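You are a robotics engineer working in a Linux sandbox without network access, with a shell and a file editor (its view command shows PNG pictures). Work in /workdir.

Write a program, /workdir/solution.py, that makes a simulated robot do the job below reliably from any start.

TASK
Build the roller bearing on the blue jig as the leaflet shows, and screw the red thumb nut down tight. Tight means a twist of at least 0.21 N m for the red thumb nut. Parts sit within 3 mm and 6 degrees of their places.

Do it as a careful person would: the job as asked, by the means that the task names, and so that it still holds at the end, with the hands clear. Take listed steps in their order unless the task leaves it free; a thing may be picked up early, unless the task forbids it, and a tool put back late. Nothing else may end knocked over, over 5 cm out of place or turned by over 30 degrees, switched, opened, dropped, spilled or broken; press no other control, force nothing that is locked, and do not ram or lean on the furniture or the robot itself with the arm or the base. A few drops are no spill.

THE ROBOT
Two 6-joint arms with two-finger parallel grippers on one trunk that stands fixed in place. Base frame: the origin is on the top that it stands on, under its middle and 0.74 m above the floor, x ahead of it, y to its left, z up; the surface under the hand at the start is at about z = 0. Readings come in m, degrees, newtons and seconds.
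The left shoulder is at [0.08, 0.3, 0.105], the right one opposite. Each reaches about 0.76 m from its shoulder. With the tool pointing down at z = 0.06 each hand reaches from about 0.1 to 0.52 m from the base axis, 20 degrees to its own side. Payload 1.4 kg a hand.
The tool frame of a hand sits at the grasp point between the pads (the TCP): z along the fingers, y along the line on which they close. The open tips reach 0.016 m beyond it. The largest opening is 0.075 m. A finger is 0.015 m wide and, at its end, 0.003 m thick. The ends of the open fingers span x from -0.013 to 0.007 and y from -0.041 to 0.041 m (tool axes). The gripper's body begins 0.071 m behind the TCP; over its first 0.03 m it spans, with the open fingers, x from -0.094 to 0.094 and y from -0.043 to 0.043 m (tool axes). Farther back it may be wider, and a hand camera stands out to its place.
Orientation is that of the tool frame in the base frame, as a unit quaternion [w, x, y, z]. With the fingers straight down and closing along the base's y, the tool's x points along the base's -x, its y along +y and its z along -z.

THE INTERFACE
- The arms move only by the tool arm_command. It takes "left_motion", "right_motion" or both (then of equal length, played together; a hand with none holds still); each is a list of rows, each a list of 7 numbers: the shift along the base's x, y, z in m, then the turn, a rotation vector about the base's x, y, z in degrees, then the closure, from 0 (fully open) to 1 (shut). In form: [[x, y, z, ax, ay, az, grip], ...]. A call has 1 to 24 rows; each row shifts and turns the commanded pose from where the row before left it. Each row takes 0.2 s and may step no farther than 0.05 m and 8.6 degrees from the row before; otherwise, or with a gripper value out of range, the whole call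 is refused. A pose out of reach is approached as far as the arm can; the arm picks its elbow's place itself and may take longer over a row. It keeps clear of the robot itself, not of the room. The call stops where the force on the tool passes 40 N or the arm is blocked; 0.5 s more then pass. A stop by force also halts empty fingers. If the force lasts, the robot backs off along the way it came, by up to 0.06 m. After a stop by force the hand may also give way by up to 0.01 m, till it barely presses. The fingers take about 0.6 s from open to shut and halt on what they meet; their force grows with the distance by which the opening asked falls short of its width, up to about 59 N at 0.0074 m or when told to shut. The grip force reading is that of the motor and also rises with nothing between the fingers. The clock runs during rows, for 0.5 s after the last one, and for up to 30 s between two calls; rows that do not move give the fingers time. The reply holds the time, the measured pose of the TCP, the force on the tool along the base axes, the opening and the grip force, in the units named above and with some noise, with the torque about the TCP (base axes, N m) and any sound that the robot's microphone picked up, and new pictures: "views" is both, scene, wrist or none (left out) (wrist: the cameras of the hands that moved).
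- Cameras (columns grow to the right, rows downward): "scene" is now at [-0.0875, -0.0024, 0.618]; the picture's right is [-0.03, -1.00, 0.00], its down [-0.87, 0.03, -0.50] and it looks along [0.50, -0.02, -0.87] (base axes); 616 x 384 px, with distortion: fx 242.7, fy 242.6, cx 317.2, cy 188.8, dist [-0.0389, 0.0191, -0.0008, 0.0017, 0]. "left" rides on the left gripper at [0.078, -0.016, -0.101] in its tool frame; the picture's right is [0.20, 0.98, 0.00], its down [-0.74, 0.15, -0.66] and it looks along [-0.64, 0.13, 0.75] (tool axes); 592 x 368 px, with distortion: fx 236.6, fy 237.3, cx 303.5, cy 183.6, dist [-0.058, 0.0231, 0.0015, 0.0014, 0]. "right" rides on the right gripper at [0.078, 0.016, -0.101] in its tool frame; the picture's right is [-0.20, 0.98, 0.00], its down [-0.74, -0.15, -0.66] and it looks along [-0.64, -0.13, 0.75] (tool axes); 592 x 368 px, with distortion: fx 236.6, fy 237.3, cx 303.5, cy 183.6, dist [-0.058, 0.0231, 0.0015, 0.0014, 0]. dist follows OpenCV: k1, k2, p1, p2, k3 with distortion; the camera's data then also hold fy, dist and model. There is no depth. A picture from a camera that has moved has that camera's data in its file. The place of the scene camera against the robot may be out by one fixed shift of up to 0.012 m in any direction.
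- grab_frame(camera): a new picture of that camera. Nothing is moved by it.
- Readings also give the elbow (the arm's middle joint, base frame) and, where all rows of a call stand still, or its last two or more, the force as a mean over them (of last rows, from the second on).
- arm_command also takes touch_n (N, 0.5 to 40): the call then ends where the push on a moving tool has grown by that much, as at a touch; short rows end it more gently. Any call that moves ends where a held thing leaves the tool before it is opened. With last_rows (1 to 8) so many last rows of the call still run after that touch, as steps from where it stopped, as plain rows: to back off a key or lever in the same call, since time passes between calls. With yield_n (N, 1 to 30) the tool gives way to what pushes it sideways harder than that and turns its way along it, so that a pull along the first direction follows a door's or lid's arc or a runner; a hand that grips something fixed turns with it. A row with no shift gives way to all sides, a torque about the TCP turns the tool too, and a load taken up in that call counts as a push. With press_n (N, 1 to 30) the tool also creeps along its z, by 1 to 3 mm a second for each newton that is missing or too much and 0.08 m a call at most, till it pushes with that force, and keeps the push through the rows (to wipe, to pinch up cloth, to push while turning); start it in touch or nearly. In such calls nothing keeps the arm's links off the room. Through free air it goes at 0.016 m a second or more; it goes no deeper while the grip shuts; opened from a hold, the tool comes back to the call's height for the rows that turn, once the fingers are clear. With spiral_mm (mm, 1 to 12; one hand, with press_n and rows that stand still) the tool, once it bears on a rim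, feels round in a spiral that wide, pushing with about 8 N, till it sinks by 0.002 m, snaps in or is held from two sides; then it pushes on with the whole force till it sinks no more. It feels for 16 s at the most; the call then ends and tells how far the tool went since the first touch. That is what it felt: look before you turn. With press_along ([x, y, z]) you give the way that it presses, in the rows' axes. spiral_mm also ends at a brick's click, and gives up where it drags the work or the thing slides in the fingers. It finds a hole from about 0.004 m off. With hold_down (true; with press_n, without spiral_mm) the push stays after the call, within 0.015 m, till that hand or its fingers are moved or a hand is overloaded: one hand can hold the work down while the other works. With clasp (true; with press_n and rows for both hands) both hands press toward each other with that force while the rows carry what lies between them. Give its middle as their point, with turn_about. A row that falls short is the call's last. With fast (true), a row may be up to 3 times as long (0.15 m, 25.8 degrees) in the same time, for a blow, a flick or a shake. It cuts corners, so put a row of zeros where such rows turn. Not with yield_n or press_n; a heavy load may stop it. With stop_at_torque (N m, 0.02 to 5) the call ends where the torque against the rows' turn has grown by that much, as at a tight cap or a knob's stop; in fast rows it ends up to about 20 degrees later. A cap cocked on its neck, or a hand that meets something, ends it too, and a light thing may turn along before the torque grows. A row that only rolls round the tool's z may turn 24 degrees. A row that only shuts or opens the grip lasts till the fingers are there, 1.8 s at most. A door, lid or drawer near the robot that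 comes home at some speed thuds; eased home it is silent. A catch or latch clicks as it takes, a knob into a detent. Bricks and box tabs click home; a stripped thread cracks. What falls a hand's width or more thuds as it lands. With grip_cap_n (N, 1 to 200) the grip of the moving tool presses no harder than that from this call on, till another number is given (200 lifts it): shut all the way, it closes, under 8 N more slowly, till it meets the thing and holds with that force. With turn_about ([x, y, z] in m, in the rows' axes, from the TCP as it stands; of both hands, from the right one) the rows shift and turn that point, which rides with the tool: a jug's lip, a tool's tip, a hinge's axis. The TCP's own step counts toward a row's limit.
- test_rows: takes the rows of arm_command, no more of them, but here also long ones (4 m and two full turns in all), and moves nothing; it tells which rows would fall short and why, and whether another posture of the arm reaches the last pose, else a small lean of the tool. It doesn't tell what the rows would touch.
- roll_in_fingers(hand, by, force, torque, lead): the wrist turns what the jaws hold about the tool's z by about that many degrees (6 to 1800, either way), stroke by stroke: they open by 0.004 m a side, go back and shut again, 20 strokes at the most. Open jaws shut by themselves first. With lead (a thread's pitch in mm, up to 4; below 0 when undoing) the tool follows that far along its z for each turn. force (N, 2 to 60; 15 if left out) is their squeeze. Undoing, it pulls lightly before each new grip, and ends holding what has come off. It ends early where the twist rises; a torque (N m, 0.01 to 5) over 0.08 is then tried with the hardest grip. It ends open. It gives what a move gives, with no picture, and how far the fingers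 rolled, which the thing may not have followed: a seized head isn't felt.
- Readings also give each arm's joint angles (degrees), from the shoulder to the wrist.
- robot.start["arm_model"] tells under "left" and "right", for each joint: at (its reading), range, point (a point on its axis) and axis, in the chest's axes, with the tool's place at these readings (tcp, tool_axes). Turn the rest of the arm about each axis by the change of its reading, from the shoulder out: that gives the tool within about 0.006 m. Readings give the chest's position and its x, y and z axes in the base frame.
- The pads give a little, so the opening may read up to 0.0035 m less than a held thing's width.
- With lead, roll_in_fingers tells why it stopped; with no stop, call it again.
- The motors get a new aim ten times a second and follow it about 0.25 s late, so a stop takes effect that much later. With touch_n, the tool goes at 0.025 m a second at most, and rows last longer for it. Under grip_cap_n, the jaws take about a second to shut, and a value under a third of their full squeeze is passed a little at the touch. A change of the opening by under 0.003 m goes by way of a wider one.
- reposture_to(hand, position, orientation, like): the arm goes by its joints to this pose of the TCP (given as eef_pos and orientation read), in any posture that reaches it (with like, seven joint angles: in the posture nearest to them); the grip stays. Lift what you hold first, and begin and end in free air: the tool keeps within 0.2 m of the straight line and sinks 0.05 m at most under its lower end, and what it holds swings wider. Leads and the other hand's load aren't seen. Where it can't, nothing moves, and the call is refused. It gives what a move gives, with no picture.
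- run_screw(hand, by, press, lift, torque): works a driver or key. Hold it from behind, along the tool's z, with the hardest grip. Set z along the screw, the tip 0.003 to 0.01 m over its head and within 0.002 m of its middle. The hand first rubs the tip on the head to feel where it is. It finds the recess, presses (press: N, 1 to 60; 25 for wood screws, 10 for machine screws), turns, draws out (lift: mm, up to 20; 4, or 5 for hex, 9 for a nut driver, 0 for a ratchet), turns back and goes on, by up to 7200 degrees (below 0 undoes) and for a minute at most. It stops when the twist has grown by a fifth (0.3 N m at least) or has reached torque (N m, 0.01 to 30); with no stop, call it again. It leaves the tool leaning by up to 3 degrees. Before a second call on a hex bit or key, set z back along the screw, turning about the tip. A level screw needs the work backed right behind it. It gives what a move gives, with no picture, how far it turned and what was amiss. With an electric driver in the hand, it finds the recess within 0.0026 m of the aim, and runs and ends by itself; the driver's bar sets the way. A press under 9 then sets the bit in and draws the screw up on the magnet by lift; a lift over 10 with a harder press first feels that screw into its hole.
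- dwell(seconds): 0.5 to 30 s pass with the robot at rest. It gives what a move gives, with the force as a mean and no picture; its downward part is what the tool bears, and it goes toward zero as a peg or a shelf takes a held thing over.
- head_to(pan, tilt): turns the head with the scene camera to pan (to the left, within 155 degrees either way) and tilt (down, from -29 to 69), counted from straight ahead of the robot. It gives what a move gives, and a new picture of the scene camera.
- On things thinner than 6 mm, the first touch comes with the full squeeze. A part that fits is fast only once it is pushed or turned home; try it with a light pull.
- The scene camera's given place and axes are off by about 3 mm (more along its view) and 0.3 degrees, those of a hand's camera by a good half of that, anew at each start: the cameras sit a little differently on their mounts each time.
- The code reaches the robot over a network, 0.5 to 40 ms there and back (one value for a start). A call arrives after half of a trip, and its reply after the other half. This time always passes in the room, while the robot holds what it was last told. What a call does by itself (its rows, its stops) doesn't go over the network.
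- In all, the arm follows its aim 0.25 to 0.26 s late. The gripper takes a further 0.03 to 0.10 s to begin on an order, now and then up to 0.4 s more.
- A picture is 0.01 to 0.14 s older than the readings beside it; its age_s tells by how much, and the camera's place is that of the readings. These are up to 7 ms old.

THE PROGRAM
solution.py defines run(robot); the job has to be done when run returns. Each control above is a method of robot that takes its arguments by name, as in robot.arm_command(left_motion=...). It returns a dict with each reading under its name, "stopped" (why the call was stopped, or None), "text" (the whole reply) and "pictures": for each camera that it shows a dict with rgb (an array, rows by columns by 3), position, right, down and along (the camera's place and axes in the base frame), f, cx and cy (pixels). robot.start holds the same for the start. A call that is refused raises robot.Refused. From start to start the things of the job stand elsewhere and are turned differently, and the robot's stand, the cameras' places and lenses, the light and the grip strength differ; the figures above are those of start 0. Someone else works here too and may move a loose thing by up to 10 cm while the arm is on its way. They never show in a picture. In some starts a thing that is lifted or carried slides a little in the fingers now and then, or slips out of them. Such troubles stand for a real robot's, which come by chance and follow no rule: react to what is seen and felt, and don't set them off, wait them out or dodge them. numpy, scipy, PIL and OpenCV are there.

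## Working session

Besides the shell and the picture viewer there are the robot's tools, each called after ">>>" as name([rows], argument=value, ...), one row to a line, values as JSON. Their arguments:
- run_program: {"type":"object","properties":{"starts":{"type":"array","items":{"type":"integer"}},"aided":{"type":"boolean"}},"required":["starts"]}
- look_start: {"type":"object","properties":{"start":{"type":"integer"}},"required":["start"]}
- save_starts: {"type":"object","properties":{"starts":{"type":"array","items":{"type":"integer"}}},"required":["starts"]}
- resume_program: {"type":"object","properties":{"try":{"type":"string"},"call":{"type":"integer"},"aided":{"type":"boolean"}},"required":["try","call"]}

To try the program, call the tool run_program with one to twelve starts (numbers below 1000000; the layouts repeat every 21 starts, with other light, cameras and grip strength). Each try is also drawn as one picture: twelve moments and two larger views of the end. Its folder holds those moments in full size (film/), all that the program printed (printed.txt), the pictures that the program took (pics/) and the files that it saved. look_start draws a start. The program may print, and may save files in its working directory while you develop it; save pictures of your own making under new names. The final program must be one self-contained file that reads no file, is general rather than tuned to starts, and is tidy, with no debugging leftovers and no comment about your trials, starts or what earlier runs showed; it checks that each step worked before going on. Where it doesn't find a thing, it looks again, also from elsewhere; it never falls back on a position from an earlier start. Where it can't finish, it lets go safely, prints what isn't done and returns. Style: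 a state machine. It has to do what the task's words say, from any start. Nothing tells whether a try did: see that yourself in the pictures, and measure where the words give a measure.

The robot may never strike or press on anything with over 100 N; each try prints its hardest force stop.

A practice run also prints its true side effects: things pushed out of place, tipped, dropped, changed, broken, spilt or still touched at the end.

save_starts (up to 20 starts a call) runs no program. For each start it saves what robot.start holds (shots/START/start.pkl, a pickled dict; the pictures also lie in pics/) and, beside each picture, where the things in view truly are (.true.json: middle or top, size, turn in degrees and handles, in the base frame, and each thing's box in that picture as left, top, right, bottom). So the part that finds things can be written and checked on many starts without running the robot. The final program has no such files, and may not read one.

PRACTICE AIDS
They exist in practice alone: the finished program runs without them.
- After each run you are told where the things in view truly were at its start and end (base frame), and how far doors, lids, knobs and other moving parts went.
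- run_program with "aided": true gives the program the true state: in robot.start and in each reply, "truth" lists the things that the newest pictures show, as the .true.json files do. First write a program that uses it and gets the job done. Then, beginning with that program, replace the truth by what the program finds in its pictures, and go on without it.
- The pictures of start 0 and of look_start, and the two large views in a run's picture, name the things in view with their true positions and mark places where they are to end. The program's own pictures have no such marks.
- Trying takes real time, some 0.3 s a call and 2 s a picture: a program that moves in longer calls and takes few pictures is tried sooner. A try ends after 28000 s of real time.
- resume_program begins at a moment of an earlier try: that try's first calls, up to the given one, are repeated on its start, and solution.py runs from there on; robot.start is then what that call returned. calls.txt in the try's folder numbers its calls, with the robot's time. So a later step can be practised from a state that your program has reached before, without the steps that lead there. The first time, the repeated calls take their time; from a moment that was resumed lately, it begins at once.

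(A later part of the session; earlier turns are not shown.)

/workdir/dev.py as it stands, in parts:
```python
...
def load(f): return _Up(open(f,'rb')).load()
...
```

View /workdir/v/a.png

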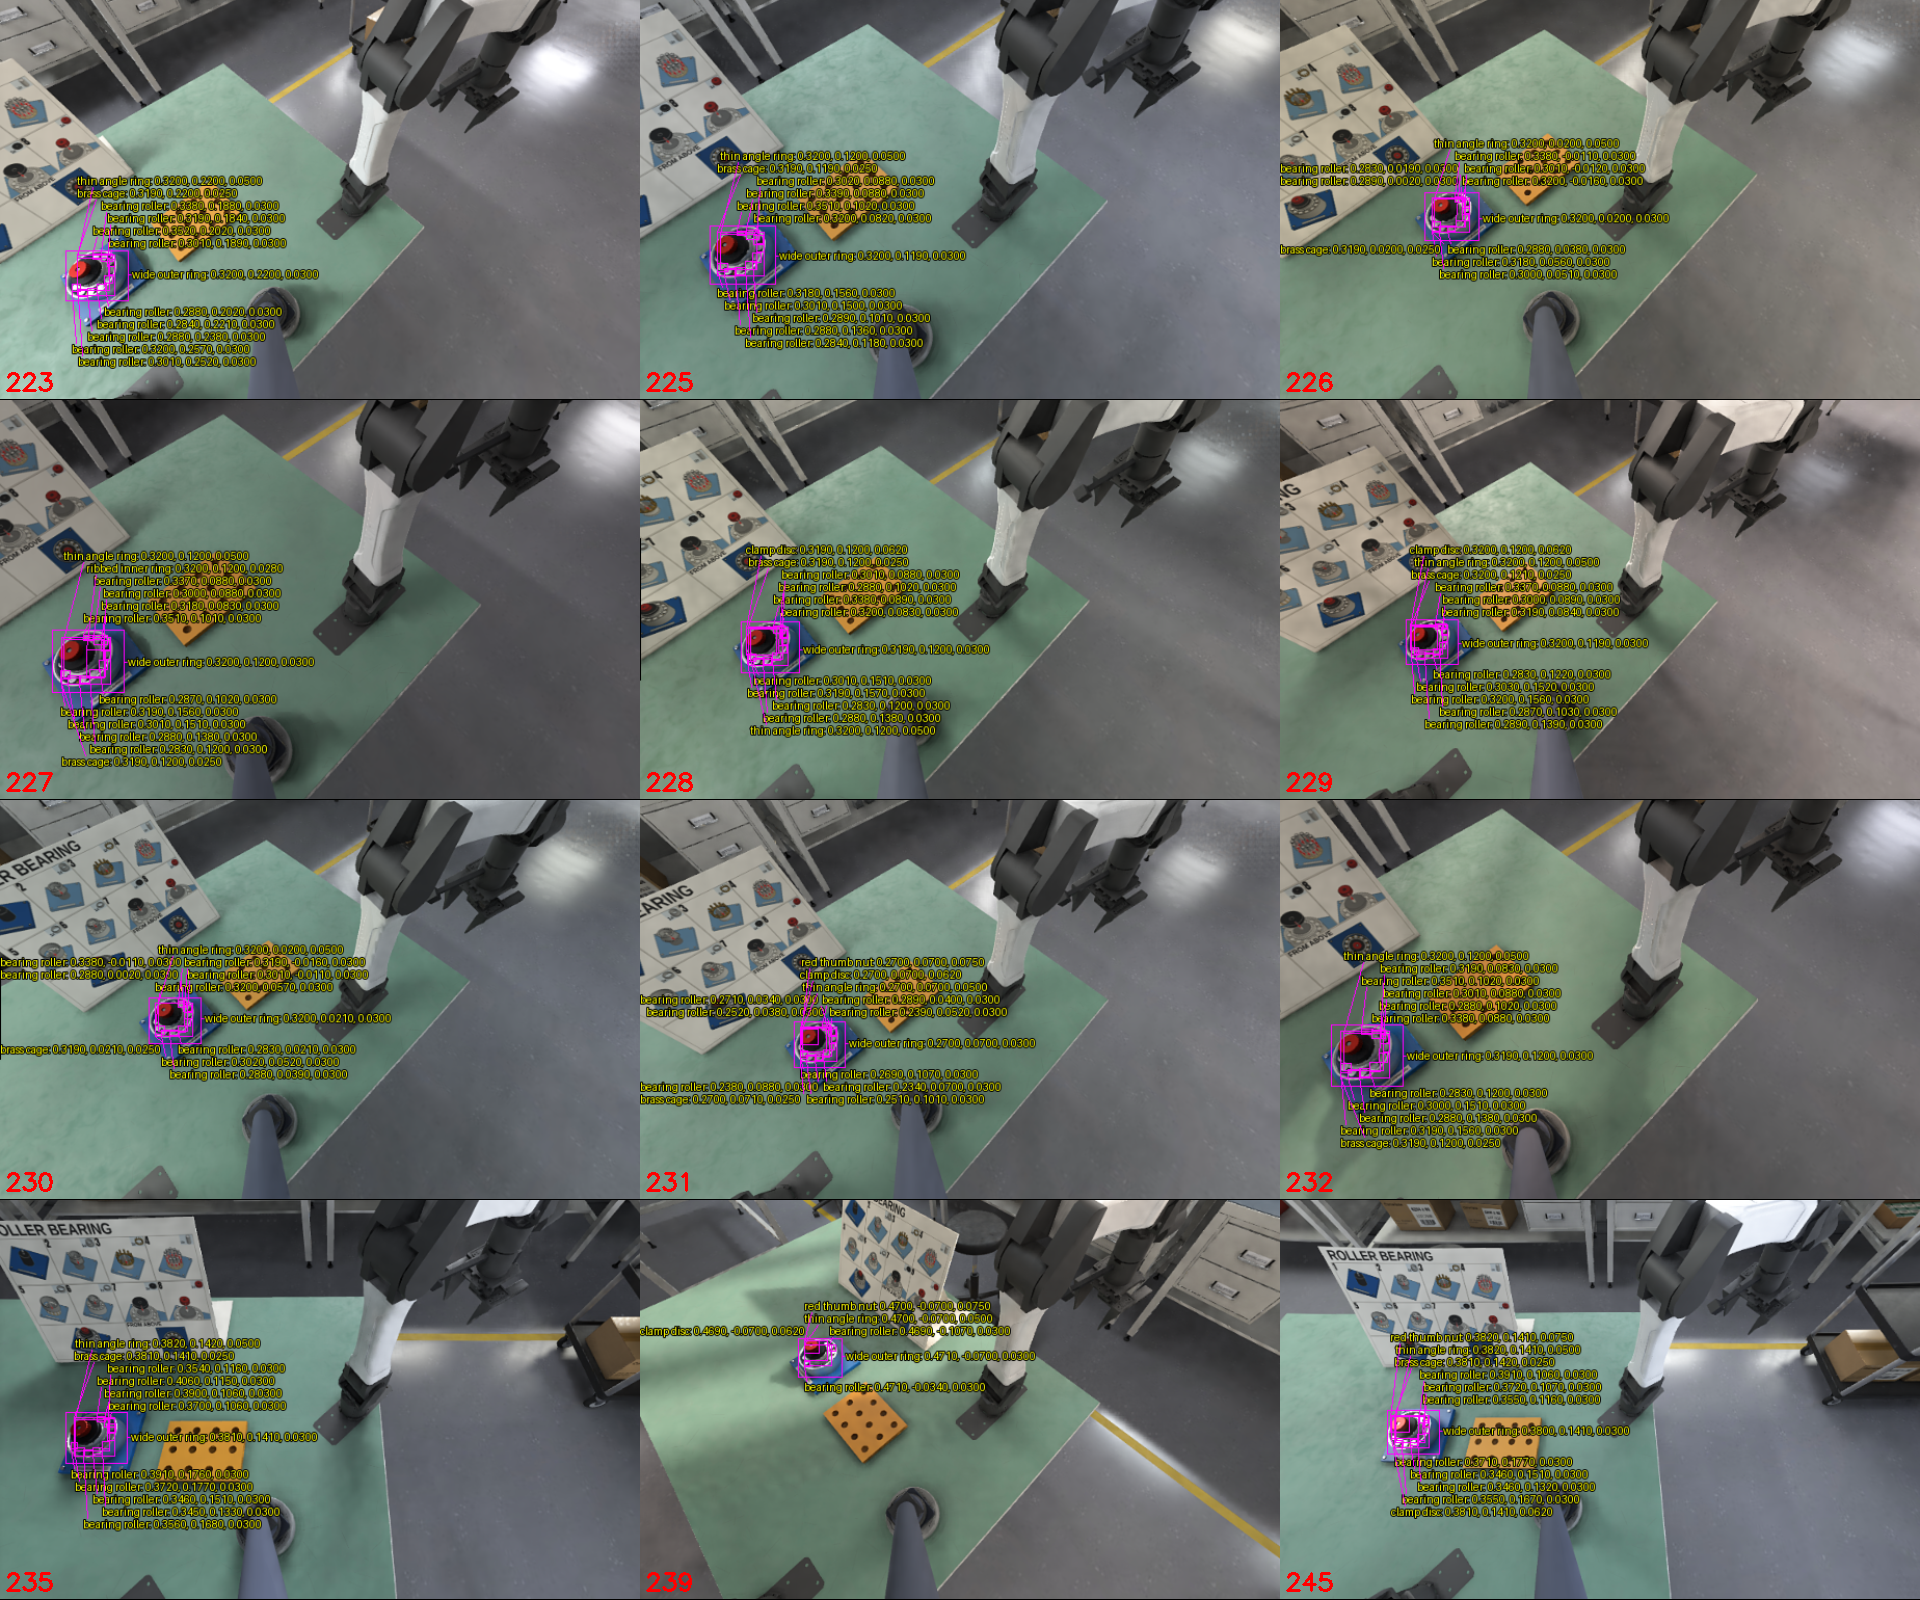

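View /workdir/v/b.png

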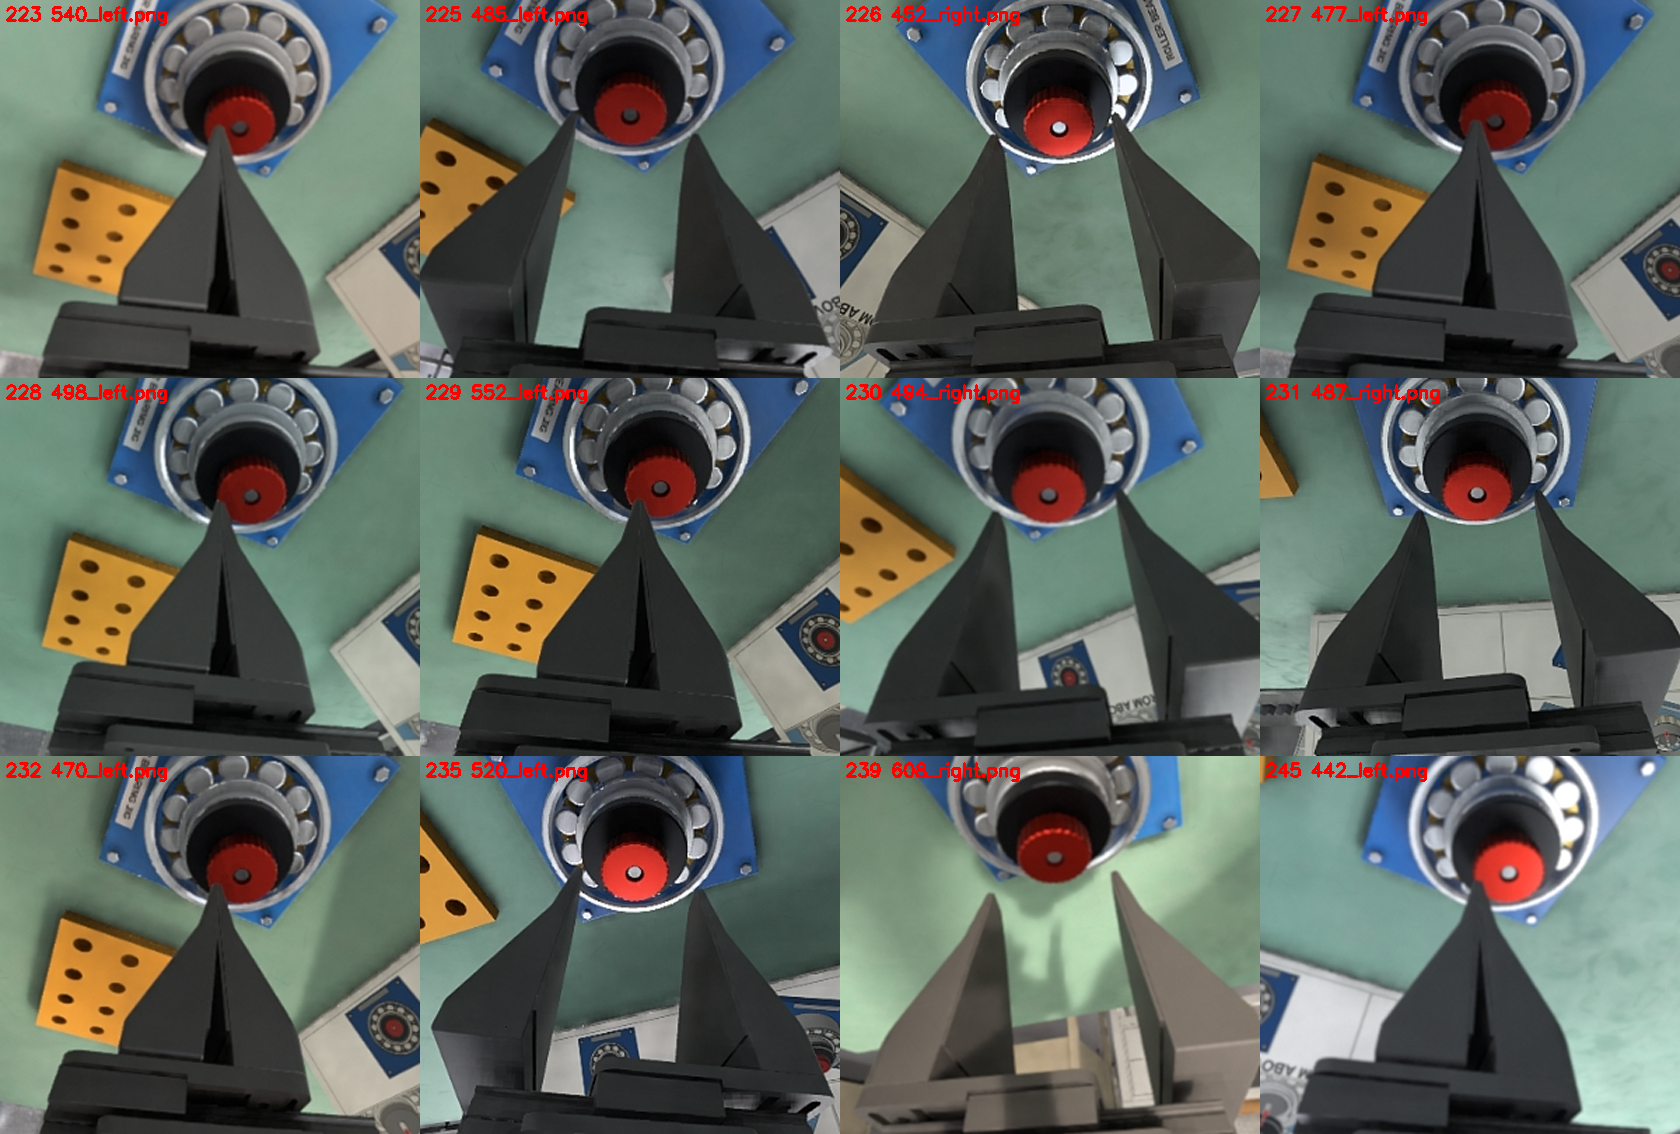

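```bash
cd /workdir && cat > exp/q32.py <<'EOF'
import glob,json,os,cv2,numpy as np
rows=[]
for d,jig in (('049_start212',(0.32,-0.18)),('049_start218',(0.47,-0.07)),('050_start239',(0.47,-0.07))):
    c=[]
    for p in sorted(glob.glob(f'runs/{d}/pics/*.png'))[-42:]:
        if 'scene' in p: continue
        j=json.load(open(p[:-4]+'.json')); v=np.array([*jig,0.045])-j['position']
        z=v@j['along']; u=j['cx']+j['f']*(v@j['right'])/z; w=j['cy']+j['f']*(v@j['down'])/z
        if 0.05<z<0.3 and 80<u<510 and 60<w<300:
            g=cv2.getRectSubPix(cv2.imread(p),(240,240),(float(u),float(w))); cv2.putText(g,d[-3:]+' '+os.path.basename(p)[:3],(3,14),0,0.5,(0,0,255),1); c.append(g)
    c=[c[i] for i in np.linspace(0,len(c)-5,14).astype(int)]
    rows+=[np.hstack(c[:7]),np.hstack(c[7:])]
cv2.imwrite('v/a.png',np.vstack(rows))
EOF
python3 exp/q32.py
```

```text
(no output)
```

View /workdir/v/a.png

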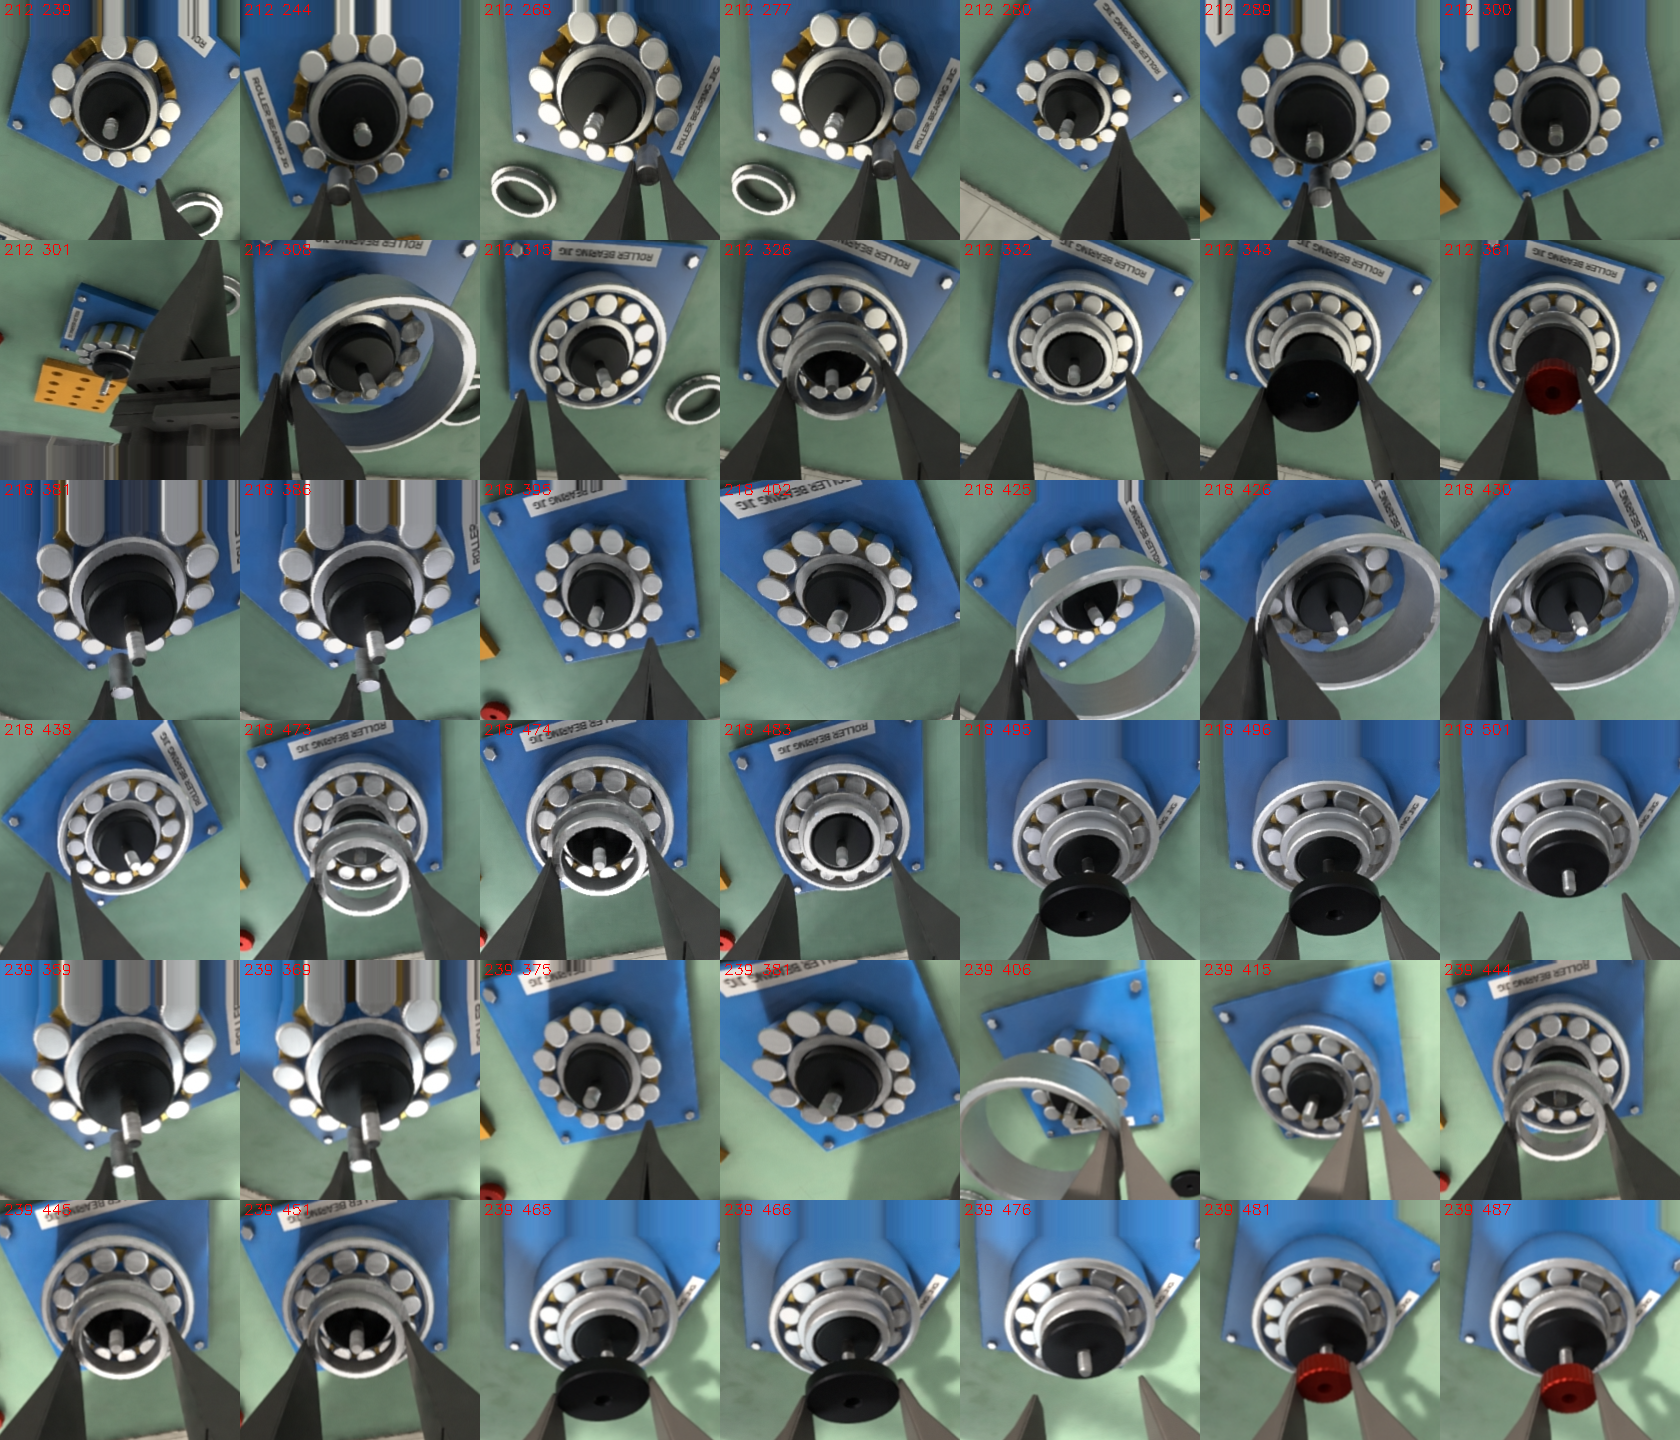

